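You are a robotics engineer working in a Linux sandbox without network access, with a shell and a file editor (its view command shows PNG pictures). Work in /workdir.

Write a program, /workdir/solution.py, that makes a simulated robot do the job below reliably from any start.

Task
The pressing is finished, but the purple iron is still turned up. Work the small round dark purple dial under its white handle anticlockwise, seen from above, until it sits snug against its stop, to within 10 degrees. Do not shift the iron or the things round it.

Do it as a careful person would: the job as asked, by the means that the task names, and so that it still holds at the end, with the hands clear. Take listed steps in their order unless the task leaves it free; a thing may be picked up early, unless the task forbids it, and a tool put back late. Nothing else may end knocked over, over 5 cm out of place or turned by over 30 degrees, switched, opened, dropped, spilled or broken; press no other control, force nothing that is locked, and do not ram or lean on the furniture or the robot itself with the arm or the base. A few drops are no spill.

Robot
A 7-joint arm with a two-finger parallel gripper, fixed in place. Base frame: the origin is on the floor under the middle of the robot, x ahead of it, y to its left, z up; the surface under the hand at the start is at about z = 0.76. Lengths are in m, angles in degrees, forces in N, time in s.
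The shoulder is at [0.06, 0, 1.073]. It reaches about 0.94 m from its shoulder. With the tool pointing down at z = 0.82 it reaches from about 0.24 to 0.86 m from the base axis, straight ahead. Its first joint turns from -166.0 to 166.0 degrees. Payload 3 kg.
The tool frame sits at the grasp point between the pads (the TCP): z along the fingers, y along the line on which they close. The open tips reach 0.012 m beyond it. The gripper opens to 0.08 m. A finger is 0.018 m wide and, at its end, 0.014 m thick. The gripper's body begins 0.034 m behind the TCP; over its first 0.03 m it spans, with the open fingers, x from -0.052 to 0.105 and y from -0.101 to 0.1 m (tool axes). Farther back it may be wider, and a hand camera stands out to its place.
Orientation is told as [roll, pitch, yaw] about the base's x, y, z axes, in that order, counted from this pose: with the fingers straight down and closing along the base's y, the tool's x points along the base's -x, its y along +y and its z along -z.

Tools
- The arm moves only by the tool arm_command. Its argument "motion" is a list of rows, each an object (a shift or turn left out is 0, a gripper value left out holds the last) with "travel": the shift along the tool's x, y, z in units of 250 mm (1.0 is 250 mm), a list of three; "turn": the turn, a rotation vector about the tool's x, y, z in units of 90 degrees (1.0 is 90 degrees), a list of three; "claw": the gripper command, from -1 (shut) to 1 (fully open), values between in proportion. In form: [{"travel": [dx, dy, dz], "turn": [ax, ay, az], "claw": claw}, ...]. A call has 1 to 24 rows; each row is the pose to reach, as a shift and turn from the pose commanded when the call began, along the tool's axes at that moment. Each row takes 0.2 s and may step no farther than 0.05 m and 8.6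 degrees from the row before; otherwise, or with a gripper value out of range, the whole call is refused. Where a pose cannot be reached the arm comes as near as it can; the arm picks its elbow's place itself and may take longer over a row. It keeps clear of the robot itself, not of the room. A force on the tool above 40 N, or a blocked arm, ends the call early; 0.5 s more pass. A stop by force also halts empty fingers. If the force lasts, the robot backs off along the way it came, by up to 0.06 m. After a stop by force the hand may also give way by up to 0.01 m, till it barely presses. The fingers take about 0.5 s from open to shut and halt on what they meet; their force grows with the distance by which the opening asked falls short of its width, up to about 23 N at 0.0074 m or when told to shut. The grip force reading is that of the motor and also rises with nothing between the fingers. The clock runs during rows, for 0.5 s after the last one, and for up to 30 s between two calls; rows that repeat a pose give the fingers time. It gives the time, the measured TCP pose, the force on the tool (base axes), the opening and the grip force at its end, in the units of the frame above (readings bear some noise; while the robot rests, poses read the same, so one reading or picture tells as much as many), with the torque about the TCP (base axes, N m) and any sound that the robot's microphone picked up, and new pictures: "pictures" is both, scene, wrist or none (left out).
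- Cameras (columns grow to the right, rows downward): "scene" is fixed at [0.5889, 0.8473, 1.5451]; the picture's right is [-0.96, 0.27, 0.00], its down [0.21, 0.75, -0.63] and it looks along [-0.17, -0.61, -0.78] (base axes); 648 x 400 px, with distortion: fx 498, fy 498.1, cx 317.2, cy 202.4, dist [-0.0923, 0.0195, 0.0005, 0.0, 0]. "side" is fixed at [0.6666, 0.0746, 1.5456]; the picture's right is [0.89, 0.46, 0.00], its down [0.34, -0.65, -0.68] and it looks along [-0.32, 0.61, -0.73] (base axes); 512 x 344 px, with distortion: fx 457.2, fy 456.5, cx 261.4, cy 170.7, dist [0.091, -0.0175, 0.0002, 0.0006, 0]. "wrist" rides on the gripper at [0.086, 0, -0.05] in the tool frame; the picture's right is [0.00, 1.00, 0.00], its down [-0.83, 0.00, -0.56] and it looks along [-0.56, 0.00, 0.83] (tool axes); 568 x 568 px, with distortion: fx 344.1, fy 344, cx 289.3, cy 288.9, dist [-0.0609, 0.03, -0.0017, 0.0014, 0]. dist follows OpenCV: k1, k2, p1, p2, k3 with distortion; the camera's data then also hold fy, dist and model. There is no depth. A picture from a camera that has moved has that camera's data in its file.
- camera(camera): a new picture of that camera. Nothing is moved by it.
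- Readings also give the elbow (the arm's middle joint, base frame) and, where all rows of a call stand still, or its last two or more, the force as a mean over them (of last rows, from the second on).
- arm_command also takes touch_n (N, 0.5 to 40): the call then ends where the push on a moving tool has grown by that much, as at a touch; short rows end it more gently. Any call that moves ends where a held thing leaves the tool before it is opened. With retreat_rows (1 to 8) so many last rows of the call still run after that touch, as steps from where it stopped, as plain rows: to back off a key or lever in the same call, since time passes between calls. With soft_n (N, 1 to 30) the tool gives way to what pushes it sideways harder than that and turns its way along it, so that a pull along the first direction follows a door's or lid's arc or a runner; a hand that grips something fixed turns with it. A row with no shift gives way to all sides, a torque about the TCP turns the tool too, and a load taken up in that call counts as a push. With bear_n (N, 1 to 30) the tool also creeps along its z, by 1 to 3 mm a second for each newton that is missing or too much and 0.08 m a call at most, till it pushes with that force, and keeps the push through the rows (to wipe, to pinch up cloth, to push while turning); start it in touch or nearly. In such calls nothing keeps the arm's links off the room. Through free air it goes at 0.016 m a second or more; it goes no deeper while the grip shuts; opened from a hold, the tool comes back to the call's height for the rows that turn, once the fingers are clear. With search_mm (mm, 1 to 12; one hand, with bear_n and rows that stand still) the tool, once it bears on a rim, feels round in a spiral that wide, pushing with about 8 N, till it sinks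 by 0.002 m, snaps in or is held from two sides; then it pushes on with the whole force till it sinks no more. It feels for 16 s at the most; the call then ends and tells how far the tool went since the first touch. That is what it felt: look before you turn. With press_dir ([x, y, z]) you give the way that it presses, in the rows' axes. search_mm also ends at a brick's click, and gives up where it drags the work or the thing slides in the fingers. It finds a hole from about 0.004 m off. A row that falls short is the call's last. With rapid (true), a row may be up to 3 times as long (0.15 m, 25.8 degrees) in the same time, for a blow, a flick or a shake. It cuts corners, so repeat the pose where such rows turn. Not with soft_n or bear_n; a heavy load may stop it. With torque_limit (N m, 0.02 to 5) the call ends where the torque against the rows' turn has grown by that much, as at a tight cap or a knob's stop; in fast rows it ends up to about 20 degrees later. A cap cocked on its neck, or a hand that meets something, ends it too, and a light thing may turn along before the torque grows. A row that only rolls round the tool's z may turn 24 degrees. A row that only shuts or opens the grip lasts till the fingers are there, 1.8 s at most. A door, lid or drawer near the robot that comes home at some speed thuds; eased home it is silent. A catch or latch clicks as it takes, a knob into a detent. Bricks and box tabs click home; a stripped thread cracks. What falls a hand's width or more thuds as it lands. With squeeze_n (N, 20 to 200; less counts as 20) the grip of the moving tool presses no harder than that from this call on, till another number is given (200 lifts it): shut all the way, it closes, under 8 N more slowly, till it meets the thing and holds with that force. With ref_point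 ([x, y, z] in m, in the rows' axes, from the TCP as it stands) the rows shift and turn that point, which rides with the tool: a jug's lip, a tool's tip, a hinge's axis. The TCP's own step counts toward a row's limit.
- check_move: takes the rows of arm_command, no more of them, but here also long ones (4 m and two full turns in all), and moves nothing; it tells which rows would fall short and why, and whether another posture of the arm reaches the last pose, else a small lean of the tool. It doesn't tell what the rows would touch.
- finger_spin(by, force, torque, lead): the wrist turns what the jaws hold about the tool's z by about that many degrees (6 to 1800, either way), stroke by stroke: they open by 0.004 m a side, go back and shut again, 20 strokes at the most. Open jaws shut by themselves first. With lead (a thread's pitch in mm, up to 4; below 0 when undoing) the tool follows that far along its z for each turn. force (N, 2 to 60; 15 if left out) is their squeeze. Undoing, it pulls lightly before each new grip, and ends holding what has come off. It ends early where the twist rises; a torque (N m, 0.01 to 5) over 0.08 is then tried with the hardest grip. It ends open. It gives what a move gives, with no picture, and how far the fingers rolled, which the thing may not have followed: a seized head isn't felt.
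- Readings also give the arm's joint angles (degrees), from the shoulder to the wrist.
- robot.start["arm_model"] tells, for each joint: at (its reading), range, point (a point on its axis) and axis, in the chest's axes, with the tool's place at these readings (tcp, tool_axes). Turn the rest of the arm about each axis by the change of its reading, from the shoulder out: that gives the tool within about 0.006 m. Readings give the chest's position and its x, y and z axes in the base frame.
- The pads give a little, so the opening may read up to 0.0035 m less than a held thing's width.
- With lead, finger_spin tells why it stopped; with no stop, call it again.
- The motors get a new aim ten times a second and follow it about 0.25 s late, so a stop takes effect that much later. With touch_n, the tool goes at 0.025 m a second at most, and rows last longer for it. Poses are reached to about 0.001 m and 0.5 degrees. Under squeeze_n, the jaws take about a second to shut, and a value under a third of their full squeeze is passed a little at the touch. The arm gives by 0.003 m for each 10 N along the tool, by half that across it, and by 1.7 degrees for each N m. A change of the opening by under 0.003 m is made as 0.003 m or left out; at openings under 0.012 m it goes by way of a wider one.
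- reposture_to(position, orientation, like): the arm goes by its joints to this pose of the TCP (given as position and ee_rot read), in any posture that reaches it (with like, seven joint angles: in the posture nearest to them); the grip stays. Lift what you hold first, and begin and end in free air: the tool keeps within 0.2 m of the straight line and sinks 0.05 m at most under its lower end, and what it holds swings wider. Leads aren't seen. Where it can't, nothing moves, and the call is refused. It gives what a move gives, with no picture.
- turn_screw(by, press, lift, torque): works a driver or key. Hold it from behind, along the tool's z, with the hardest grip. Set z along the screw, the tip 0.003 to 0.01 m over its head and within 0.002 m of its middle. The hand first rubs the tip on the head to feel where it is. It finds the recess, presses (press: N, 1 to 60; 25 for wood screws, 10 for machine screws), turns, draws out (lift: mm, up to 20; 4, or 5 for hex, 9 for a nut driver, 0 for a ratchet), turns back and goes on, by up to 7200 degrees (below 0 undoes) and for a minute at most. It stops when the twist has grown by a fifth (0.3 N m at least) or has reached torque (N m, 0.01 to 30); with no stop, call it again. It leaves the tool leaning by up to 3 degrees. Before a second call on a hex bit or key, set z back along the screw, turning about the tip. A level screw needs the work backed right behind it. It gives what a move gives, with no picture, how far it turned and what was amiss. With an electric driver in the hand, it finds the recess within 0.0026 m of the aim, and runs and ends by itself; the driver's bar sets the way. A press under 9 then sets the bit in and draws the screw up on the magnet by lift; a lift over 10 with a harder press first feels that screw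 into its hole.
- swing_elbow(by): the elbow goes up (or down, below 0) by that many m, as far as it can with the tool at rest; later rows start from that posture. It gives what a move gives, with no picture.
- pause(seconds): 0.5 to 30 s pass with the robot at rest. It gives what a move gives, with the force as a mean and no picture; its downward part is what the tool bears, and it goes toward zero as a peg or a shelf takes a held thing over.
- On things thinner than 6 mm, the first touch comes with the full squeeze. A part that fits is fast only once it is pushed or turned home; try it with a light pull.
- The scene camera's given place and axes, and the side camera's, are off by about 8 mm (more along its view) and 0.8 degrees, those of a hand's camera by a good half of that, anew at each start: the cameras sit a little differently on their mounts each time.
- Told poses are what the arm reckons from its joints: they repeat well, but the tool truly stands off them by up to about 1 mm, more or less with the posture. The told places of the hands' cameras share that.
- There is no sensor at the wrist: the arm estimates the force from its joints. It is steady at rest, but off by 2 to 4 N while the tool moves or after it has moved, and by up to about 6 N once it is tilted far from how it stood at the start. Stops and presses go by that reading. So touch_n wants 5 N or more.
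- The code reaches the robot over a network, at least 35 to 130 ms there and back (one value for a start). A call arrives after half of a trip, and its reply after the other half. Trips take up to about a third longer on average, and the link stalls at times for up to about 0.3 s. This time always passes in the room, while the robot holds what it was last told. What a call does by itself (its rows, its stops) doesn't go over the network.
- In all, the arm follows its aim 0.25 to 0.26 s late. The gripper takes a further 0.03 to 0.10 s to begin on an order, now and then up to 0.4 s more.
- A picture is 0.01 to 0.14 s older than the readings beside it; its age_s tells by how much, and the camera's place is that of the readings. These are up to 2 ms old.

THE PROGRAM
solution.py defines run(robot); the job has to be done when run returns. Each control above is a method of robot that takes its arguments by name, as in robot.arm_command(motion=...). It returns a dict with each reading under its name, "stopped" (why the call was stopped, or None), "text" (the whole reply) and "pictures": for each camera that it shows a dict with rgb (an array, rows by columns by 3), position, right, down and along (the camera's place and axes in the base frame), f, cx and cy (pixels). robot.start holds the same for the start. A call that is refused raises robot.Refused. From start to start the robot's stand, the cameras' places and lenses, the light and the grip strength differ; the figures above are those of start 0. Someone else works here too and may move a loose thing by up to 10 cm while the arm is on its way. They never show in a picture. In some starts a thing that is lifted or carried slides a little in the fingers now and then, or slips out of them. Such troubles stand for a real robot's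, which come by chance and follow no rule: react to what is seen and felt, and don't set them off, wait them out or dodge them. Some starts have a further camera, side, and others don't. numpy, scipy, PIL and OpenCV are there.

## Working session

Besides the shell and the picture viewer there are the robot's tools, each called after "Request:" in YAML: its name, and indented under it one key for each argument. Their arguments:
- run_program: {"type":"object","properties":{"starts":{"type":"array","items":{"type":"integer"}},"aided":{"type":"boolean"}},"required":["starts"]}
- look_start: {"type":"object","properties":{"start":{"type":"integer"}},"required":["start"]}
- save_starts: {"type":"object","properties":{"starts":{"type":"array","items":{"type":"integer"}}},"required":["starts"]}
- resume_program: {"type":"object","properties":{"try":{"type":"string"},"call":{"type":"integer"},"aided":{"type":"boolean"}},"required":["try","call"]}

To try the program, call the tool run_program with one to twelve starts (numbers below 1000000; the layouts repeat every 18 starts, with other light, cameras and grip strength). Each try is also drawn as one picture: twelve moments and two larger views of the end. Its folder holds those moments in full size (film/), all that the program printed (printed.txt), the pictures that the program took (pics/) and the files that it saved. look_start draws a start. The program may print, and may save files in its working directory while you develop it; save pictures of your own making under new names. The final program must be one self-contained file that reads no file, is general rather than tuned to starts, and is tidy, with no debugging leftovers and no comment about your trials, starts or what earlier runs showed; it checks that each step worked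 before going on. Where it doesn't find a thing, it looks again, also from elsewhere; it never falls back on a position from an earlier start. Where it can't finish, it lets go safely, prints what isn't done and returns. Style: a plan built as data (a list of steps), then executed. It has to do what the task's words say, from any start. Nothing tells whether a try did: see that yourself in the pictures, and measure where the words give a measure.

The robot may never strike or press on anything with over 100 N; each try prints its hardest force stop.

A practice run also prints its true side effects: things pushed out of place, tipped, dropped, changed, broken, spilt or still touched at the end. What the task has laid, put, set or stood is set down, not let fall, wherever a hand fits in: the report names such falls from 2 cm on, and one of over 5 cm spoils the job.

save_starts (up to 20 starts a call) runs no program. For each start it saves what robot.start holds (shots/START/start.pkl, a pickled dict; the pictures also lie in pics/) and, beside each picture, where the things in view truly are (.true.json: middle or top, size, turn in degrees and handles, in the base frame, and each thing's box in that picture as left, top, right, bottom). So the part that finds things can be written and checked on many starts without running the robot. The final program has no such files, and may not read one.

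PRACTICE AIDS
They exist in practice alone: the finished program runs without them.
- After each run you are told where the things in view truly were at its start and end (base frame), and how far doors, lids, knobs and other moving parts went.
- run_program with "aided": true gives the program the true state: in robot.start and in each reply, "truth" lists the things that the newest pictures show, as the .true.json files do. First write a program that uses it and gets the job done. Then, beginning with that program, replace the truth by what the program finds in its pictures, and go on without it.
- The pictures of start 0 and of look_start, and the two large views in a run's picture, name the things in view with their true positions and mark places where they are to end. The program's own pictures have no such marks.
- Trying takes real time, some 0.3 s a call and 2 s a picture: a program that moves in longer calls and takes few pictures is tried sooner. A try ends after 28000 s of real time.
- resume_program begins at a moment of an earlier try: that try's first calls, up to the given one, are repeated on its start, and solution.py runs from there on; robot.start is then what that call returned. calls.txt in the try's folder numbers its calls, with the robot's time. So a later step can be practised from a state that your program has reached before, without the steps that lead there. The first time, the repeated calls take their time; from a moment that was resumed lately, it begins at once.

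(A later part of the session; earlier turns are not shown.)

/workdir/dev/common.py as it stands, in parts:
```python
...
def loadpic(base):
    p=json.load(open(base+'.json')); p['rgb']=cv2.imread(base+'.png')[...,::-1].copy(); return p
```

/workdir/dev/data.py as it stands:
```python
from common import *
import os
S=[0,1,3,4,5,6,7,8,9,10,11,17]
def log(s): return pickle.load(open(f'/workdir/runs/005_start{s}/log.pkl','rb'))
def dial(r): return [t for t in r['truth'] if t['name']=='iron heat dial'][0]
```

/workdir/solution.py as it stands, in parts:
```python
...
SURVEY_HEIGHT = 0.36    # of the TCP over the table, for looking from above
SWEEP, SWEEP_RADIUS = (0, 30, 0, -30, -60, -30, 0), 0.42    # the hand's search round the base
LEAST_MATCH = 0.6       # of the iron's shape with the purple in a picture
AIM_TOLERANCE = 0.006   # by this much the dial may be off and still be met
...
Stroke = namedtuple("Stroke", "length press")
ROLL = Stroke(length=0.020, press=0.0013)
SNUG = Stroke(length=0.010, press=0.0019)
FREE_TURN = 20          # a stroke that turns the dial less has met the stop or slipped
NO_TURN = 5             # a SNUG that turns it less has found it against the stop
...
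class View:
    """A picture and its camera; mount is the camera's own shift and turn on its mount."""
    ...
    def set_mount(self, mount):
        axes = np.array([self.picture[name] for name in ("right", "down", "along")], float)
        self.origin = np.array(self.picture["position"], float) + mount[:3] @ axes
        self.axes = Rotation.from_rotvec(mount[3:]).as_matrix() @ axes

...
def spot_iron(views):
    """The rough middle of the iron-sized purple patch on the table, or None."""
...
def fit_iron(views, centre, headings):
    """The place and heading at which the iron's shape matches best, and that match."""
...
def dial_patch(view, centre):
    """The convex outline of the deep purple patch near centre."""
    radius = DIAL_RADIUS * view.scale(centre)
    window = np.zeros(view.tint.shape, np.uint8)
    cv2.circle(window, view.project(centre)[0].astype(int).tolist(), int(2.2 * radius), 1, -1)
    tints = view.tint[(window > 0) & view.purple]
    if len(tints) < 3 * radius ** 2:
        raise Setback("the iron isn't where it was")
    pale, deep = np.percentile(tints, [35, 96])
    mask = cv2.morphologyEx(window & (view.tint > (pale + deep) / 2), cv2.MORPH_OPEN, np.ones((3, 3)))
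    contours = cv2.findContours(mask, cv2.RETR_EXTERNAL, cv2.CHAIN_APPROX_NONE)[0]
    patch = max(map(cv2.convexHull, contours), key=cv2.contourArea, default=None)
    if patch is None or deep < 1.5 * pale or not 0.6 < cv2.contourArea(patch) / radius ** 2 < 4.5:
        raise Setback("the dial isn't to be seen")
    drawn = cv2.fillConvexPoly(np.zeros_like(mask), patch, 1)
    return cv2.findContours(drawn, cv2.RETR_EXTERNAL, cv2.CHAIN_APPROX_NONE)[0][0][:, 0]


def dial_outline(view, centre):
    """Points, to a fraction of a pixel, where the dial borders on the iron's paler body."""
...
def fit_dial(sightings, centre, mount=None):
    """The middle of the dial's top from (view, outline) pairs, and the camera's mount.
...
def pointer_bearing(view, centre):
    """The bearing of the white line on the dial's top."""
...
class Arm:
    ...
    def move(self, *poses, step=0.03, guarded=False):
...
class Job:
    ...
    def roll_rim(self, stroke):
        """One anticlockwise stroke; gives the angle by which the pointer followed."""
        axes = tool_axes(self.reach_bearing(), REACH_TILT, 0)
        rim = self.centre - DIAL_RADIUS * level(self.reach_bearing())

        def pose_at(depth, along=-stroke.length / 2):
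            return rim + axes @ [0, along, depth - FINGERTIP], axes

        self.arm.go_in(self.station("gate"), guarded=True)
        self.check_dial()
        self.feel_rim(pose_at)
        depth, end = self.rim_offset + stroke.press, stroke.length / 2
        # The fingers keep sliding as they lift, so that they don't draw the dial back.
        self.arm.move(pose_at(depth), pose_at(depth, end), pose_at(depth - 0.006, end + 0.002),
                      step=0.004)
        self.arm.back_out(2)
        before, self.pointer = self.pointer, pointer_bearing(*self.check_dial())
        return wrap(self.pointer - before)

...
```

Request:
run_program:
  starts: [201,202,203,204,205,206,207,208,209,210,211,212]

```text
start 201: the program ran to its end; ended at 100 s after 61 calls; force stops 0; side effects: none; picture: runs/013_start201/film.png
truly, at the start (base frame, m): iron heat dial middle [0.565, 0.53, 0.844], turned to 120.0 degrees (shut 0.0, open 270.0); ball of yarn middle [0.75, -0.06, 0.899], turned -65.0 degrees; hand vacuum power button middle [0.594, 0.368, 0.912], slid to -0.0 (shut 0.0, open 0.002)
truly, at the end (base frame, m): iron heat dial middle [0.566, 0.532, 0.844], turned to 0.0 degrees (shut 0.0, open 270.0); hand vacuum power button middle [0.594, 0.368, 0.912], slid to -0.0 (shut 0.0, open 0.002); spray bottle trigger middle [0.248, 0.453, 0.935], turned to -0.0 degrees (shut 0.0, open 20.0); hand vacuum middle [0.514, 0.368, 0.836], turned 0.0 degrees; iron middle [0.551, 0.532, 0.841], turned 0.0 degrees; spray bottle middle [0.285, 0.453, 0.87], turned 0.0 degrees; silicone iron rest middle [0.551, 0.531, 0.762], turned -90.0 degrees; brown gift box lid middle [0.275, 0.57, 0.79], turned -90.0 degrees; brown gift box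 middle [0.275, 0.57, 0.777], turned -90.0 degrees
truly, parts that move: iron heat dial turns from 0 (shut) to 270 (open) degrees: 120 at the start, 0 to 120 on the way, 0 at the end; hand vacuum power button slides from 0 (shut) to 2 (open) mm: -0 at the start, -0 to -0 on the way, -0 at the end; spray bottle trigger turns from 0 (shut) to 20 (open) degrees: -0 at the start, -0 to -0 on the way, -0 at the end; ink pad lid turns from 0 (shut) to 180 (open) degrees: 180 at the start, 180 to 180 on the way, 180 at the end; desk lamp switch slides from 0 (shut) to 2 (open) mm: -0 at the start, -0 to -0 on the way, -0 at the end
The dial is against its stop, 116 degrees anticlockwise.

start 202: the program ran to its end; ended at 100 s after 61 calls; force stops 0; side effects: none; picture: runs/013_start202/film.png
truly, at the start (base frame, m): iron heat dial middle [0.665, 0.53, 0.844], turned to 120.0 degrees (shut 0.0, open 270.0); spray bottle trigger middle [0.348, 0.453, 0.935], turned to -0.0 degrees (shut 0.0, open 20.0); spray bottle middle [0.385, 0.453, 0.87], turned 0.0 degrees; ink pad middle [0.249, 0.368, 0.766], turned -90.0 degrees; rubber stamp middle [0.255, 0.46, 0.799], turned -10.0 degrees; ink pad lid middle [0.323, 0.368, 0.762], turned to 180.0 degrees (shut 0.0, open 180.0)
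truly, at the end (base frame, m): iron heat dial middle [0.666, 0.531, 0.844], turned to 0.0 degrees (shut 0.0, open 270.0); hand vacuum power button middle [0.694, 0.368, 0.912], slid to -0.0 (shut 0.0, open 0.002); spray bottle trigger middle [0.348, 0.453, 0.935], turned to -0.0 degrees (shut 0.0, open 20.0); hand vacuum middle [0.614, 0.368, 0.836], turned 0.0 degrees; spray bottle middle [0.385, 0.453, 0.87], turned 0.0 degrees; iron middle [0.651, 0.531, 0.841], turned 0.0 degrees; silicone iron rest middle [0.65, 0.531, 0.762], turned -90.0 degrees; brown gift box lid middle [0.375, 0.57, 0.79], turned -90.0 degrees; brown gift box middle [0.375, 0.57, 0.777], turned -90.0 degrees; ink pad lid middle [0.323, 0.368, 0.762], turned to 180.0 degrees (shut 0.0, open 180.0)
truly, parts that move: iron heat dial turns from 0 (shut) to 270 (open) degrees: 120 at the start, 0 to 120.5 on the way, 0 at the end; spray bottle trigger turns from 0 (shut) to 20 (open) degrees: -0 at the start, -0 to -0 on the way, -0 at the end; ink pad lid turns from 0 (shut) to 180 (open) degrees: 180 at the start, 180 to 180 on the way, 180 at the end; hand vacuum power button slides from 0 (shut) to 2 (open) mm: -0 at the start, -0 to -0 on the way, -0 at the end; bead spinner power button slides from 0 (shut) to 2 (open) mm: -0 at the start, -0 to -0 on the way, -0 at the end
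The dial is against its stop, 115 degrees anticlockwise.

start 203: the program ran to its end; ended at 103 s after 60 calls; force stops 0; side effects: none; picture: runs/013_start203/film.png
truly, at the start (base frame, m): iron heat dial middle [0.615, 0.48, 0.844], turned to 120.0 degrees (shut 0.0, open 270.0); spray bottle trigger middle [0.298, 0.403, 0.935], turned to -0.0 degrees (shut 0.0, open 20.0); spray bottle middle [0.335, 0.403, 0.87], turned 0.0 degrees; rubber stamp middle [0.205, 0.41, 0.799], turned -10.0 degrees; ink pad middle [0.199, 0.318, 0.766], turned -90.0 degrees; ink pad lid middle [0.273, 0.318, 0.762], turned to 180.0 degrees (shut 0.0, open 180.0)
truly, at the end (base frame, m): iron heat dial middle [0.616, 0.482, 0.844], turned to 0.0 degrees (shut 0.0, open 270.0); hand vacuum power button middle [0.644, 0.318, 0.912], slid to -0.0 (shut 0.0, open 0.002); spray bottle trigger middle [0.298, 0.403, 0.935], turned to -0.0 degrees (shut 0.0, open 20.0); hand vacuum middle [0.564, 0.318, 0.836], turned 0.0 degrees; spray bottle middle [0.335, 0.403, 0.87], turned 0.0 degrees; iron middle [0.601, 0.482, 0.841], turned 0.0 degrees; silicone iron rest middle [0.601, 0.481, 0.762], turned -90.0 degrees; brown gift box lid middle [0.325, 0.52, 0.79], turned -90.0 degrees; brown gift box middle [0.325, 0.52, 0.777], turned -90.0 degrees; ink pad lid middle [0.273, 0.318, 0.762], turned to 180.0 degrees (shut 0.0, open 180.0)
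truly, parts that move: iron heat dial turns from 0 (shut) to 270 (open) degrees: 120 at the start, 0 to 121.5 on the way, 0 at the end; spray bottle trigger turns from 0 (shut) to 20 (open) degrees: -0 at the start, -0 to -0 on the way, -0 at the end; ink pad lid turns from 0 (shut) to 180 (open) degrees: 180 at the start, 180 to 180 on the way, 180 at the end; hand vacuum power button slides from 0 (shut) to 2 (open) mm: -0 at the start, -0 to -0 on the way, -0 at the end; desk lamp switch slides from 0 (shut) to 2 (open) mm: -0 at the start, -0 to -0 on the way, -0 at the end
The dial is against its stop, 114 degrees anticlockwise.

start 204: the program ran to its end; ended at 100 s after 61 calls; force stops 0; side effects: none; picture: runs/013_start204/film.png
truly, at the start (base frame, m): iron heat dial middle [0.565, 0.53, 0.844], turned to 120.0 degrees (shut 0.0, open 270.0)
truly, at the end (base frame, m): iron heat dial middle [0.567, 0.532, 0.844], turned to 0.0 degrees (shut 0.0, open 270.0); hand vacuum power button middle [0.594, 0.368, 0.912], slid to -0.0 (shut 0.0, open 0.002); spray bottle trigger middle [0.248, 0.453, 0.935], turned to -0.0 degrees (shut 0.0, open 20.0); hand vacuum middle [0.514, 0.368, 0.836], turned 0.0 degrees; spray bottle middle [0.285, 0.453, 0.87], turned 0.0 degrees; iron middle [0.552, 0.532, 0.841], turned 0.0 degrees; silicone iron rest middle [0.551, 0.531, 0.762], turned -90.0 degrees; brown gift box lid middle [0.275, 0.57, 0.79], turned -90.0 degrees; brown gift box middle [0.275, 0.57, 0.777], turned -90.0 degrees
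truly, parts that move: iron heat dial turns from 0 (shut) to 270 (open) degrees: 120 at the start, 0 to 120.4 on the way, 0 at the end; hand vacuum power button slides from 0 (shut) to 2 (open) mm: -0 at the start, -0 to -0 on the way, -0 at the end; spray bottle trigger turns from 0 (shut) to 20 (open) degrees: -0 at the start, -0 to -0 on the way, -0 at the end; ink pad lid turns from 0 (shut) to 180 (open) degrees: 180 at the start, 180 to 180 on the way, 180 at the end
The dial is against its stop, 112 degrees anticlockwise.

start 205: the program ran to its end; ended at 103 s after 62 calls; force stops 0; side effects: none; picture: runs/013_start205/film.png
truly, at the start (base frame, m): iron heat dial middle [0.665, 0.53, 0.844], turned to 120.0 degrees (shut 0.0, open 270.0); spray bottle trigger middle [0.348, 0.453, 0.935], turned to -0.0 degrees (shut 0.0, open 20.0)
truly, at the end (base frame, m): iron heat dial middle [0.667, 0.532, 0.844], turned to -0.0 degrees (shut 0.0, open 270.0); hand vacuum power button middle [0.694, 0.368, 0.912], slid to -0.0 (shut 0.0, open 0.002); spray bottle trigger middle [0.348, 0.453, 0.935], turned to -0.0 degrees (shut 0.0, open 20.0); hand vacuum middle [0.614, 0.368, 0.836], turned 0.0 degrees; spray bottle middle [0.385, 0.453, 0.87], turned 0.0 degrees; iron middle [0.652, 0.532, 0.841], turned 0.0 degrees; silicone iron rest middle [0.651, 0.531, 0.762], turned -90.0 degrees; brown gift box lid middle [0.375, 0.57, 0.79], turned -90.0 degrees; brown gift box middle [0.375, 0.57, 0.777], turned -90.0 degrees; ink pad lid middle [0.323, 0.368, 0.762], turned to 180.0 degrees (shut 0.0, open 180.0); rubber stamp middle [0.255, 0.46, 0.799], turned -10.0 degrees
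truly, parts that move: iron heat dial turns from 0 (shut) to 270 (open) degrees: 120 at the start, -0 to 120.1 on the way, -0 at the end; spray bottle trigger turns from 0 (shut) to 20 (open) degrees: -0 at the start, -0 to -0 on the way, -0 at the end; hand vacuum power button slides from 0 (shut) to 2 (open) mm: -0 at the start, -0 to -0 on the way, -0 at the end; ink pad lid turns from 0 (shut) to 180 (open) degrees: 180 at the start, 180 to 180 on the way, 180 at the end; desk lamp switch slides from 0 (shut) to 2 (open) mm: -0 at the start, -0 to -0 on the way, -0 at the end
The dial is against its stop, 114 degrees anticlockwise.

start 206: the program ran to its end; ended at 101 s after 62 calls; force stops 0; side effects: none; picture: runs/013_start206/film.png
truly, at the start (base frame, m): iron heat dial middle [0.615, 0.48, 0.844], turned to 120.0 degrees (shut 0.0, open 270.0); hand vacuum power button middle [0.644, 0.318, 0.912], slid to -0.0 (shut 0.0, open 0.002); spray bottle trigger middle [0.298, 0.403, 0.935], turned to -0.0 degrees (shut 0.0, open 20.0); hand vacuum middle [0.564, 0.318, 0.836], turned 0.0 degrees; spray bottle middle [0.335, 0.403, 0.87], turned 0.0 degrees; iron middle [0.6, 0.48, 0.841], turned 0.0 degrees; ink pad lid middle [0.273, 0.318, 0.762], turned to 180.0 degrees (shut 0.0, open 180.0); silicone iron rest middle [0.6, 0.48, 0.762], turned -90.0 degrees
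truly, at the end (base frame, m): iron heat dial middle [0.617, 0.482, 0.844], turned to 0.0 degrees (shut 0.0, open 270.0); hand vacuum power button middle [0.644, 0.318, 0.912], slid to -0.0 (shut 0.0, open 0.002); spray bottle trigger middle [0.298, 0.403, 0.935], turned to -0.0 degrees (shut 0.0, open 20.0); hand vacuum middle [0.564, 0.318, 0.836], turned 0.0 degrees; spray bottle middle [0.335, 0.403, 0.87], turned 0.0 degrees; iron middle [0.602, 0.482, 0.841], turned 0.0 degrees; silicone iron rest middle [0.601, 0.481, 0.762], turned -90.0 degrees; brown gift box lid middle [0.325, 0.52, 0.79], turned -90.0 degrees; brown gift box middle [0.325, 0.52, 0.777], turned -90.0 degrees; ink pad lid middle [0.273, 0.318, 0.762], turned to 180.0 degrees (shut 0.0, open 180.0)
truly, parts that move: iron heat dial turns from 0 (shut) to 270 (open) degrees: 120 at the start, -0 to 120.1 on the way, 0 at the end; hand vacuum power button slides from 0 (shut) to 2 (open) mm: -0 at the start, -0 to -0 on the way, -0 at the end; spray bottle trigger turns from 0 (shut) to 20 (open) degrees: -0 at the start, -0 to -0 on the way, -0 at the end; ink pad lid turns from 0 (shut) to 180 (open) degrees: 180 at the start, 180 to 180 on the way, 180 at the end
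The dial is against its stop, 116 degrees anticlockwise.

start 207: the program ran to its end; ended at 100 s after 62 calls; force stops 0; side effects: none; picture: runs/013_start207/film.png
truly, at the start (base frame, m): iron heat dial middle [0.665, 0.53, 0.844], turned to 120.0 degrees (shut 0.0, open 270.0); spray bottle trigger middle [0.348, 0.453, 0.935], turned to -0.0 degrees (shut 0.0, open 20.0); ink pad lid middle [0.323, 0.368, 0.762], turned to 180.0 degrees (shut 0.0, open 180.0); hand vacuum power button middle [0.694, 0.368, 0.912], slid to -0.0 (shut 0.0, open 0.002); spray bottle middle [0.385, 0.453, 0.87], turned 0.0 degrees
truly, at the end (base frame, m): iron heat dial middle [0.666, 0.532, 0.844], turned to 0.0 degrees (shut 0.0, open 270.0); hand vacuum power button middle [0.694, 0.368, 0.912], slid to -0.0 (shut 0.0, open 0.002); spray bottle trigger middle [0.348, 0.453, 0.935], turned to -0.0 degrees (shut 0.0, open 20.0); hand vacuum middle [0.614, 0.368, 0.836], turned 0.0 degrees; spray bottle middle [0.385, 0.453, 0.87], turned 0.0 degrees; iron middle [0.652, 0.532, 0.841], turned 0.0 degrees; silicone iron rest middle [0.651, 0.531, 0.762], turned -90.0 degrees; brown gift box lid middle [0.375, 0.57, 0.79], turned -90.0 degrees; brown gift box middle [0.375, 0.57, 0.777], turned -90.0 degrees; ink pad lid middle [0.323, 0.368, 0.762], turned to 180.0 degrees (shut 0.0, open 180.0)
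truly, parts that move: iron heat dial turns from 0 (shut) to 270 (open) degrees: 120 at the start, -0 to 120.1 on the way, 0 at the end; spray bottle trigger turns from 0 (shut) to 20 (open) degrees: -0 at the start, -0 to -0 on the way, -0 at the end; ink pad lid turns from 0 (shut) to 180 (open) degrees: 180 at the start, 180 to 180 on the way, 180 at the end; hand vacuum power button slides from 0 (shut) to 2 (open) mm: -0 at the start, -0 to -0 on the way, -0 at the end
The dial is against its stop, 112 degrees anticlockwise.

start 208: the program ran to its end; ended at 99 s after 62 calls; force stops 0; side effects: none; picture: runs/013_start208/film.png
truly, at the start (base frame, m): iron heat dial middle [0.615, 0.48, 0.844], turned to 120.0 degrees (shut 0.0, open 270.0); spray bottle trigger middle [0.298, 0.403, 0.935], turned to -0.0 degrees (shut 0.0, open 20.0); rubber stamp middle [0.205, 0.41, 0.799], turned -10.0 degrees; spray bottle middle [0.335, 0.403, 0.87], turned 0.0 degrees; order card middle [0.195, 0.525, 0.76], turned -93.0 degrees
truly, at the end (base frame, m): iron heat dial middle [0.616, 0.481, 0.844], turned to 0.0 degrees (shut 0.0, open 270.0); hand vacuum power button middle [0.644, 0.318, 0.912], slid to -0.0 (shut 0.0, open 0.002); spray bottle trigger middle [0.298, 0.403, 0.935], turned to -0.0 degrees (shut 0.0, open 20.0); hand vacuum middle [0.564, 0.318, 0.836], turned 0.0 degrees; spray bottle middle [0.335, 0.403, 0.87], turned 0.0 degrees; iron middle [0.601, 0.481, 0.841], turned 0.0 degrees; silicone iron rest middle [0.601, 0.481, 0.762], turned -90.0 degrees; brown gift box lid middle [0.325, 0.52, 0.79], turned -90.0 degrees; brown gift box middle [0.325, 0.52, 0.777], turned -90.0 degrees; ink pad lid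 middle [0.273, 0.318, 0.762], turned to 180.0 degrees (shut 0.0, open 180.0); rubber stamp middle [0.205, 0.41, 0.799], turned -10.0 degrees
truly, parts that move: iron heat dial turns from 0 (shut) to 270 (open) degrees: 120 at the start, 0 to 120 on the way, 0 at the end; spray bottle trigger turns from 0 (shut) to 20 (open) degrees: -0 at the start, -0 to -0 on the way, -0 at the end; hand vacuum power button slides from 0 (shut) to 2 (open) mm: -0 at the start, -0 to -0 on the way, -0 at the end; ink pad lid turns from 0 (shut) to 180 (open) degrees: 180 at the start, 180 to 180 on the way, 180 at the end; bead spinner power button slides from 0 (shut) to 2 (open) mm: -0 at the start, -0 to -0 on the way, -0 at the end
The dial is against its stop, 111 degrees anticlockwise.

start 209: the program ran to its end; ended at 101 s after 62 calls; force stops 0; side effects: none; picture: runs/013_start209/film.png
truly, at the start (base frame, m): iron heat dial middle [0.665, 0.53, 0.844], turned to 120.0 degrees (shut 0.0, open 270.0); spray bottle trigger middle [0.348, 0.453, 0.935], turned to -0.0 degrees (shut 0.0, open 20.0); spray bottle middle [0.385, 0.453, 0.87], turned 0.0 degrees; ink pad lid middle [0.323, 0.368, 0.762], turned to 180.0 degrees (shut 0.0, open 180.0); hand vacuum power button middle [0.694, 0.368, 0.912], slid to -0.0 (shut 0.0, open 0.002); ink pad middle [0.249, 0.368, 0.766], turned -90.0 degrees
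truly, at the end (base frame, m): iron heat dial middle [0.666, 0.532, 0.844], turned to 0.0 degrees (shut 0.0, open 270.0); hand vacuum power button middle [0.694, 0.368, 0.912], slid to -0.0 (shut 0.0, open 0.002); spray bottle trigger middle [0.348, 0.453, 0.935], turned to -0.0 degrees (shut 0.0, open 20.0); hand vacuum middle [0.614, 0.368, 0.836], turned 0.0 degrees; spray bottle middle [0.385, 0.453, 0.87], turned 0.0 degrees; iron middle [0.651, 0.532, 0.841], turned 0.0 degrees; silicone iron rest middle [0.651, 0.531, 0.762], turned -90.0 degrees; brown gift box lid middle [0.375, 0.57, 0.79], turned -90.0 degrees; brown gift box middle [0.375, 0.57, 0.777], turned -90.0 degrees; ink pad lid middle [0.323, 0.368, 0.762], turned to 180.0 degrees (shut 0.0, open 180.0)
truly, parts that move: iron heat dial turns from 0 (shut) to 270 (open) degrees: 120 at the start, 0 to 120.3 on the way, 0 at the end; spray bottle trigger turns from 0 (shut) to 20 (open) degrees: -0 at the start, -0 to -0 on the way, -0 at the end; ink pad lid turns from 0 (shut) to 180 (open) degrees: 180 at the start, 180 to 180 on the way, 180 at the end; hand vacuum power button slides from 0 (shut) to 2 (open) mm: -0 at the start, -0 to -0 on the way, -0 at the end; desk lamp switch slides from 0 (shut) to 2 (open) mm: -0 at the start, -0 to -0 on the way, -0 at the end
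The dial is against its stop, 116 degrees anticlockwise.

start 210: the program ran to its end; ended at 103 s after 63 calls; force stops 0; side effects: none; picture: runs/013_start210/film.png
truly, at the start (base frame, m): iron heat dial middle [0.615, 0.48, 0.844], turned to 120.0 degrees (shut 0.0, open 270.0); spray bottle trigger middle [0.298, 0.403, 0.935], turned to -0.0 degrees (shut 0.0, open 20.0); spray bottle middle [0.335, 0.403, 0.87], turned 0.0 degrees; brown gift box lid middle [0.325, 0.52, 0.79], turned -90.0 degrees; rubber stamp middle [0.205, 0.41, 0.799], turned -10.0 degrees; brown gift box middle [0.325, 0.52, 0.777], turned -90.0 degrees; order card middle [0.195, 0.525, 0.76], turned -93.0 degrees
truly, at the end (base frame, m): iron heat dial middle [0.617, 0.483, 0.844], turned to 0.0 degrees (shut 0.0, open 270.0); hand vacuum power button middle [0.644, 0.318, 0.912], slid to -0.0 (shut 0.0, open 0.002); spray bottle trigger middle [0.298, 0.403, 0.935], turned to -0.0 degrees (shut 0.0, open 20.0); hand vacuum middle [0.564, 0.318, 0.836], turned 0.0 degrees; spray bottle middle [0.335, 0.403, 0.87], turned 0.0 degrees; iron middle [0.602, 0.482, 0.841], turned 0.0 degrees; silicone iron rest middle [0.601, 0.481, 0.762], turned -90.0 degrees; brown gift box lid middle [0.325, 0.52, 0.79], turned -90.0 degrees; brown gift box middle [0.325, 0.52, 0.777], turned -90.0 degrees; ink pad lid middle [0.273, 0.318, 0.762], turned to 180.0 degrees (shut 0.0, open 180.0)
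truly, parts that move: iron heat dial turns from 0 (shut) to 270 (open) degrees: 120 at the start, -0 to 120 on the way, 0 at the end; spray bottle trigger turns from 0 (shut) to 20 (open) degrees: -0 at the start, -0 to -0 on the way, -0 at the end; hand vacuum power button slides from 0 (shut) to 2 (open) mm: -0 at the start, -0 to -0 on the way, -0 at the end; ink pad lid turns from 0 (shut) to 180 (open) degrees: 180 at the start, 180 to 180 on the way, 180 at the end; desk lamp switch slides from 0 (shut) to 2 (open) mm: -0 at the start, -0 to -0 on the way, -0 at the end
The dial is against its stop, 110 degrees anticlockwise.

start 211: the program ran to its end; ended at 96 s after 59 calls; force stops 0; side effects: none; picture: runs/013_start211/film.png
truly, at the start (base frame, m): iron heat dial middle [0.665, 0.53, 0.844], turned to 120.0 degrees (shut 0.0, open 270.0); spray bottle trigger middle [0.348, 0.453, 0.935], turned to -0.0 degrees (shut 0.0, open 20.0)
truly, at the end (base frame, m): iron heat dial middle [0.667, 0.532, 0.844], turned to 0.0 degrees (shut 0.0, open 270.0); hand vacuum power button middle [0.694, 0.368, 0.912], slid to -0.0 (shut 0.0, open 0.002); spray bottle trigger middle [0.348, 0.453, 0.935], turned to -0.0 degrees (shut 0.0, open 20.0); hand vacuum middle [0.614, 0.368, 0.836], turned 0.0 degrees; spray bottle middle [0.385, 0.453, 0.87], turned 0.0 degrees; iron middle [0.652, 0.532, 0.841], turned 0.0 degrees; silicone iron rest middle [0.651, 0.531, 0.762], turned -90.0 degrees; brown gift box lid middle [0.375, 0.57, 0.79], turned -90.0 degrees; brown gift box middle [0.375, 0.57, 0.777], turned -90.0 degrees; ink pad lid middle [0.323, 0.368, 0.762], turned to 180.0 degrees (shut 0.0, open 180.0)
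truly, parts that move: iron heat dial turns from 0 (shut) to 270 (open) degrees: 120 at the start, 0 to 120.5 on the way, 0 at the end; spray bottle trigger turns from 0 (shut) to 20 (open) degrees: -0 at the start, -0 to -0 on the way, -0 at the end; hand vacuum power button slides from 0 (shut) to 2 (open) mm: -0 at the start, -0 to -0 on the way, -0 at the end; ink pad lid turns from 0 (shut) to 180 (open) degrees: 180 at the start, 180 to 180 on the way, 180 at the end; desk lamp switch slides from 0 (shut) to 2 (open) mm: -0 at the start, -0 to -0 on the way, -0 at the end
The dial is against its stop, 108 degrees anticlockwise.

start 212: the program ran to its end; ended at 102 s after 62 calls; force stops 0; side effects: none; picture: runs/013_start212/film.png
truly, at the start (base frame, m): iron heat dial middle [0.615, 0.48, 0.844], turned to 120.0 degrees (shut 0.0, open 270.0); spray bottle trigger middle [0.298, 0.403, 0.935], turned to -0.0 degrees (shut 0.0, open 20.0); hand vacuum power button middle [0.644, 0.318, 0.912], slid to -0.0 (shut 0.0, open 0.002)
truly, at the end (base frame, m): iron heat dial middle [0.617, 0.482, 0.844], turned to 0.0 degrees (shut 0.0, open 270.0); hand vacuum power button middle [0.644, 0.318, 0.912], slid to -0.0 (shut 0.0, open 0.002); spray bottle trigger middle [0.298, 0.403, 0.935], turned to -0.0 degrees (shut 0.0, open 20.0); hand vacuum middle [0.564, 0.318, 0.836], turned 0.0 degrees; spray bottle middle [0.335, 0.403, 0.87], turned 0.0 degrees; iron middle [0.602, 0.482, 0.841], turned 0.0 degrees; silicone iron rest middle [0.601, 0.481, 0.762], turned -90.0 degrees; brown gift box lid middle [0.325, 0.52, 0.79], turned -90.0 degrees; brown gift box middle [0.325, 0.52, 0.777], turned -90.0 degrees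; ink pad lid middle [0.273, 0.318, 0.762], turned to 180.0 degrees (shut 0.0, open 180.0)
truly, parts that move: iron heat dial turns from 0 (shut) to 270 (open) degrees: 120 at the start, 0 to 120.2 on the way, 0 at the end; spray bottle trigger turns from 0 (shut) to 20 (open) degrees: -0 at the start, -0 to -0 on the way, -0 at the end; hand vacuum power button slides from 0 (shut) to 2 (open) mm: -0 at the start, -0 to -0 on the way, -0 at the end; ink pad lid turns from 0 (shut) to 180 (open) degrees: 180 at the start, 180 to 180 on the way, 180 at the end; desk lamp switch slides from 0 (shut) to 2 (open) mm: -0 at the start, -0 to -0 on the way, -0 at the end
The dial is against its stop, 114 degrees anticlockwise.
```

```bash
cd /workdir/dev && cat > creep.py <<'E'
import sys,glob; sys.path.insert(0,'/workdir')
from data import *
import solution as so
A=[]
for run in sys.argv[1:]:
    P=[loadpic(f[:-4]) for f in sorted(glob.glob(run+'/pics/*wrist.png'))[1:]]
    V=[so.View(p) for p in P]
    c,h,m=so.fit_iron([V[0]],so.spot_iron([V[0]]),range(0,360,45))
    c2,mt=so.fit_dial([(v,so.dial_outline(v,c)) for v in V[1:3]],c)
    C=[];B=[]
    for v in V[3::2]:
        v.set_mount(mt); c4,_=so.fit_dial([(v,so.dial_outline(v,c2))],c2,mt); C.append(c4[:2]*1000); B.append(so.pointer_bearing(v,c4))
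    d=np.diff(C,axis=0); print(run[-3:],'m%.2f'%m,np.diff(B).round().tolist(),d.round(1).tolist(),'total %.1f'%np.linalg.norm(C[-1]-C[0]))
    if len(d)==4: A.append(d)
print(np.mean(A,0).round(2).tolist())
E
python creep.py ../runs/013*
```

```text
201 m0.84 [52.0, 62.0, 2.0, 0.0] [[-0.5, 0.2], [0.9, 0.3], [0.2, 1.0], [0.5, 0.1]] total 1.9
202 m0.85 [50.0, 52.0, 12.0, 0.0] [[0.2, 0.2], [-0.3, 0.4], [0.7, 0.1], [0.4, 0.4]] total 1.5
203 m0.83 [50.0, 53.0, 10.0, 0.0] [[-0.2, 0.2], [0.4, 0.4], [0.8, 1.3], [0.2, -0.5]] total 1.7
204 m0.85 [50.0, 52.0, 10.0, 0.0] [[0.1, 0.3], [-0.1, 0.9], [0.9, 0.8], [1.0, 0.7]] total 3.4
205 m0.83 [52.0, 62.0, 0.0, 0.0] [[-0.0, 0.3], [0.6, -0.0], [1.0, 0.9], [0.5, 0.4]] total 2.7
206 m0.84 [52.0, 64.0, 0.0, -0.0] [[0.1, 0.5], [0.0, 0.8], [0.8, 0.5], [0.6, 0.6]] total 2.8
207 m0.85 [50.0, 62.0, 0.0, -0.0] [[0.3, 0.4], [-0.1, 0.6], [0.7, 0.8], [0.8, -0.0]] total 2.4
208 m0.83 [50.0, 60.0, 0.0, 0.0] [[0.3, -1.0], [-0.2, 0.9], [0.5, 0.7], [0.8, 0.4]] total 1.8
209 m0.83 [52.0, 54.0, 9.0, 2.0] [[0.1, 0.7], [-0.1, -0.3], [1.0, 1.1], [0.1, 0.9]] total 2.7
210 m0.82 [49.0, 60.0, 0.0, 0.0] [[0.1, 0.8], [0.7, 0.3], [0.6, 1.2], [1.0, 0.1]] total 3.5
211 m0.85 [48.0, 51.0, 8.0, 0.0] [[-0.4, 0.1], [0.1, 0.9], [0.6, 0.3], [0.8, 0.8]] total 2.3
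212 m0.83 [52.0, 62.0, 0.0, -0.0] [[0.2, 0.7], [0.1, -0.4], [0.7, 1.4], [1.2, -0.8]] total 2.5
[[0.02, 0.27], [0.17, 0.4], [0.72, 0.84], [0.65, 0.27]]
```

View /workdir/runs/013_start210/film.png

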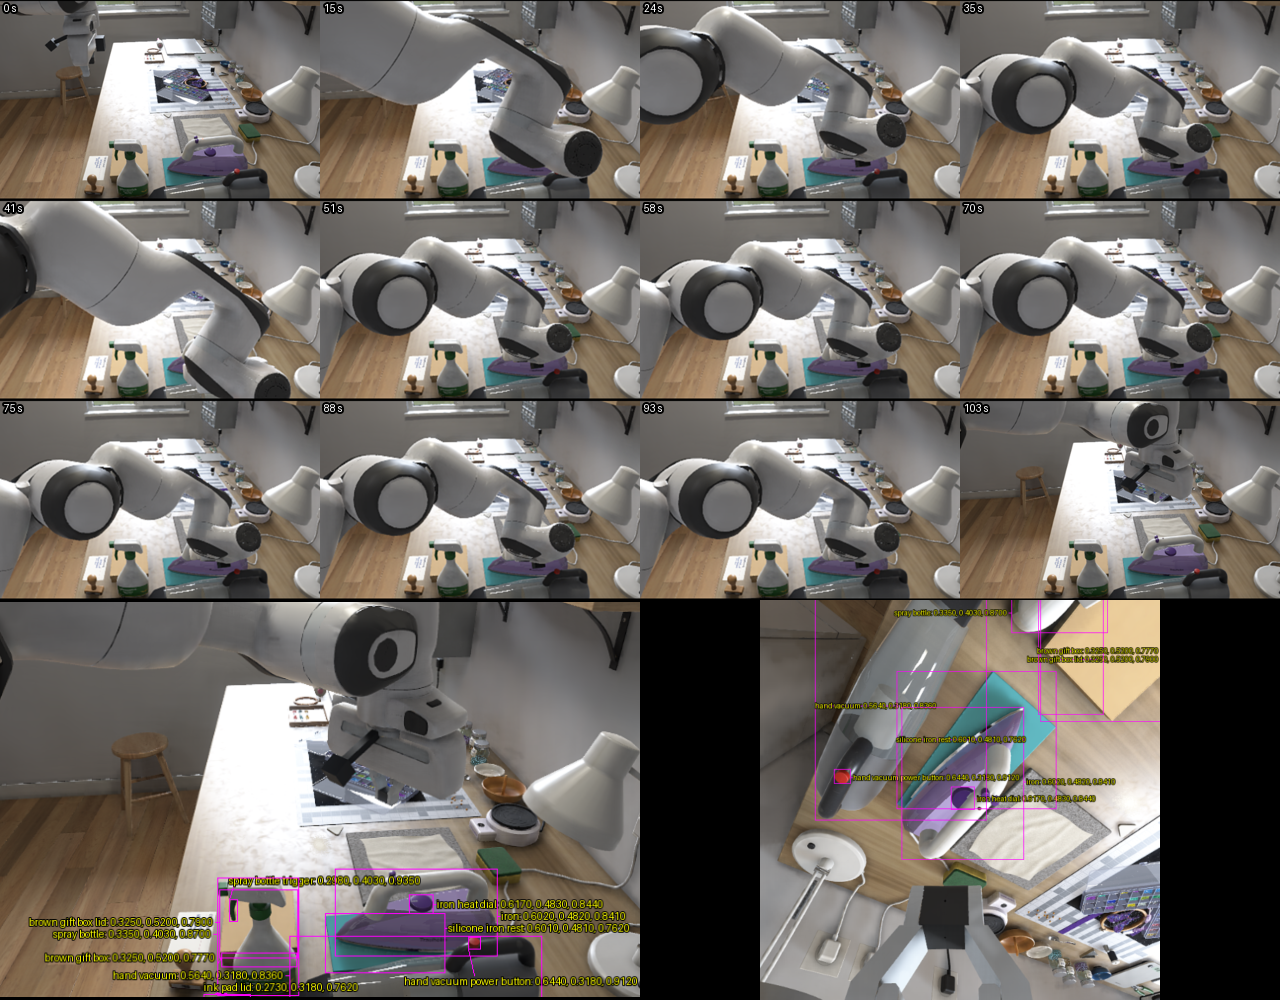

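```bash
cd /workdir && python - <<'E'
t=open('solution.py').read()
def rep(a,b):
    global t
    assert t.count(a)==1,(a,t.count(a)); t=t.replace(a,b)
rep('''ROLL = Stroke(length=0.020, press=0.0013)
SNUG = Stroke(length=0.010, press=0.0019)
FREE_TURN = 20 ''','''ROLL = Stroke(length=0.020, press=0.0011)
SNUG = Stroke(length=0.008, press=0.0017)
STROKE_STEP = 0.0055    # of a row; light, brief strokes leave the iron where it is
FREE_TURN = 15 ''')
rep('''        self.arm.move(pose_at(depth), pose_at(depth, end), pose_at(depth - 0.006, end + 0.002),
                      step=0.004)''','''        self.arm.move(pose_at(depth), pose_at(depth, end), pose_at(depth - 0.005, end + 0.002),
                      step=STROKE_STEP)''')
rep('''    mask = cv2.morphologyEx(window & (view.tint > (pale + deep) / 2), cv2.MORPH_OPEN, np.ones((3, 3)))
''','''    mask = window & (view.tint > (pale + deep) / 2)
    mask = cv2.morphologyEx(mask, cv2.MORPH_OPEN, np.ones((3, 3)))
''')
rep('''SWEEP, SWEEP_RADIUS = (0, 30, 0, -30, -60, -30, 0), 0.42    # the hand's search round the base
''','''SWEEP_RADIUS = 0.42     # of the hand's arc round the base when it looks for the iron
SWEEP = (0, 30, 0, -30, -60, -30, 0)
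''')
open('solution.py','w').write(t); open('dev/sol_v5.py','w').write(t)
E
awk 'length>100{print FNR" "length}' solution.py; python -c "import solution"; sed -n '/^class Job/,$p' solution.py | sed -n '36,135p'
```

```text
    def check_dial(self):
        """Make sure in a new picture that the dial is still in its place."""
        view, outline = self.sight_dial()
        centre, _ = fit_dial([(view, outline)], self.centre, self.mount)
        if np.linalg.norm(centre - self.centre) > AIM_TOLERANCE:
            raise Setback("the iron has moved")
        return view, centre

    def find_iron(self):
        views = self.views or [self.arm.look(camera) for camera in self.cameras]
        self.views = None
        self.centre = spot_iron(views)
        sweep = list(np.clip(bearing_of(self.arm.aim[0]) + np.array(SWEEP), -90, 90))
        while self.centre is None:
            if not sweep:
                raise Setback("the iron isn't to be seen")
            self.centre = spot_iron([self.survey_from(sweep.pop(0), SWEEP_RADIUS)])

    def view_iron(self):
        for stand_off in (0.13, 0.18, 0.24):
            distance = np.clip(np.linalg.norm(self.centre[:2]) - stand_off, 0.35, 0.72)
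            view = self.survey_from(bearing_of(self.centre), distance)
            spotted = spot_iron([view])
            if spotted is not None:
                self.centre, self.heading, match = fit_iron([view], spotted, range(0, 360, 45))
                if match > LEAST_MATCH:
                    return
        raise Setback("the purple thing doesn't look like the iron")

    def measure_dial(self):
        self.mount = self.rim_offset = None
        self.arm.go_in(self.station("over flank"))
        self.arm.go_in(self.station("flank"), guarded=True)
        sightings = [self.sight_dial()]
        self.arm.back_out(1)
        self.arm.go_in(self.station("swing"))
        self.arm.go_in(self.station("over front"))
        self.arm.go_in(self.station("front"), guarded=True)
        sightings.append(self.sight_dial())
        self.centre, self.mount = fit_dial(sightings, self.centre)
        centre, self.heading, match = fit_iron(
            [view for view, _ in sightings], self.centre, [self.heading])
        if match < LEAST_MATCH or np.linalg.norm(centre - self.centre) > 0.012:
            raise Setback("the dial doesn't fit the iron's outline")
        self.pointer = pointer_bearing(*self.check_dial())

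    def feel_rim(self, pose_at):
        """Creep forward till the rim holds the fingertips back, and note where it is."""
        expected, margin = (0.0, 0.007) if self.rim_offset is None else (self.rim_offset, 0.003)
        self.arm.go_in(pose_at(expected - margin), guarded=True)
        for depth in expected + np.arange(0.001 - margin, margin + 2 * TOUCH_LAG, 0.001):
            self.arm.move(pose_at(depth))
            if self.arm.lag() > TOUCH_LAG:
                self.rim_offset = depth - self.arm.lag()
                return
        raise Setback("the fingertips didn't meet the dial")

    def roll_rim(self, stroke):
        """One anticlockwise stroke; gives the angle by which the pointer followed."""
        axes = tool_axes(self.reach_bearing(), REACH_TILT, 0)
        rim = self.centre - DIAL_RADIUS * level(self.reach_bearing())

        def pose_at(depth, along=-stroke.length / 2):
            return rim + axes @ [0, along, depth - FINGERTIP], axes

        self.arm.go_in(self.station("gate"), guarded=True)
        self.check_dial()
        self.feel_rim(pose_at)
        depth, end = self.rim_offset + stroke.press, stroke.length / 2
        # The fingers keep sliding as they lift, so that they don't draw the dial back.
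        self.arm.move(pose_at(depth), pose_at(depth, end), pose_at(depth - 0.005, end + 0.002),
                      step=STROKE_STEP)
        self.arm.back_out(2)
        before, self.pointer = self.pointer, pointer_bearing(*self.check_dial())
        return wrap(self.pointer - before)

    def turn_to_stop(self):
        stroke = ROLL
        for _ in range(MAX_STROKES):
            turn = self.roll_rim(stroke)
            self.turned += turn
            if stroke is SNUG and abs(turn) < NO_TURN:
                if self.turned < 2 * NO_TURN:
                    raise Setback("the dial doesn't follow the fingertips")
                return
            stroke = ROLL if turn > FREE_TURN else SNUG
        raise Setback("the dial hasn't come to its stop")

    def withdraw(self):
        self.arm.back_out(len(self.arm.trail))


PLAN = [
    ("find the iron", Job.find_iron),
    ("see from above how it lies", Job.view_iron),
    ("measure the dial", Job.measure_dial),
    ("roll the dial anticlockwise to its stop", Job.turn_to_stop),
]
```

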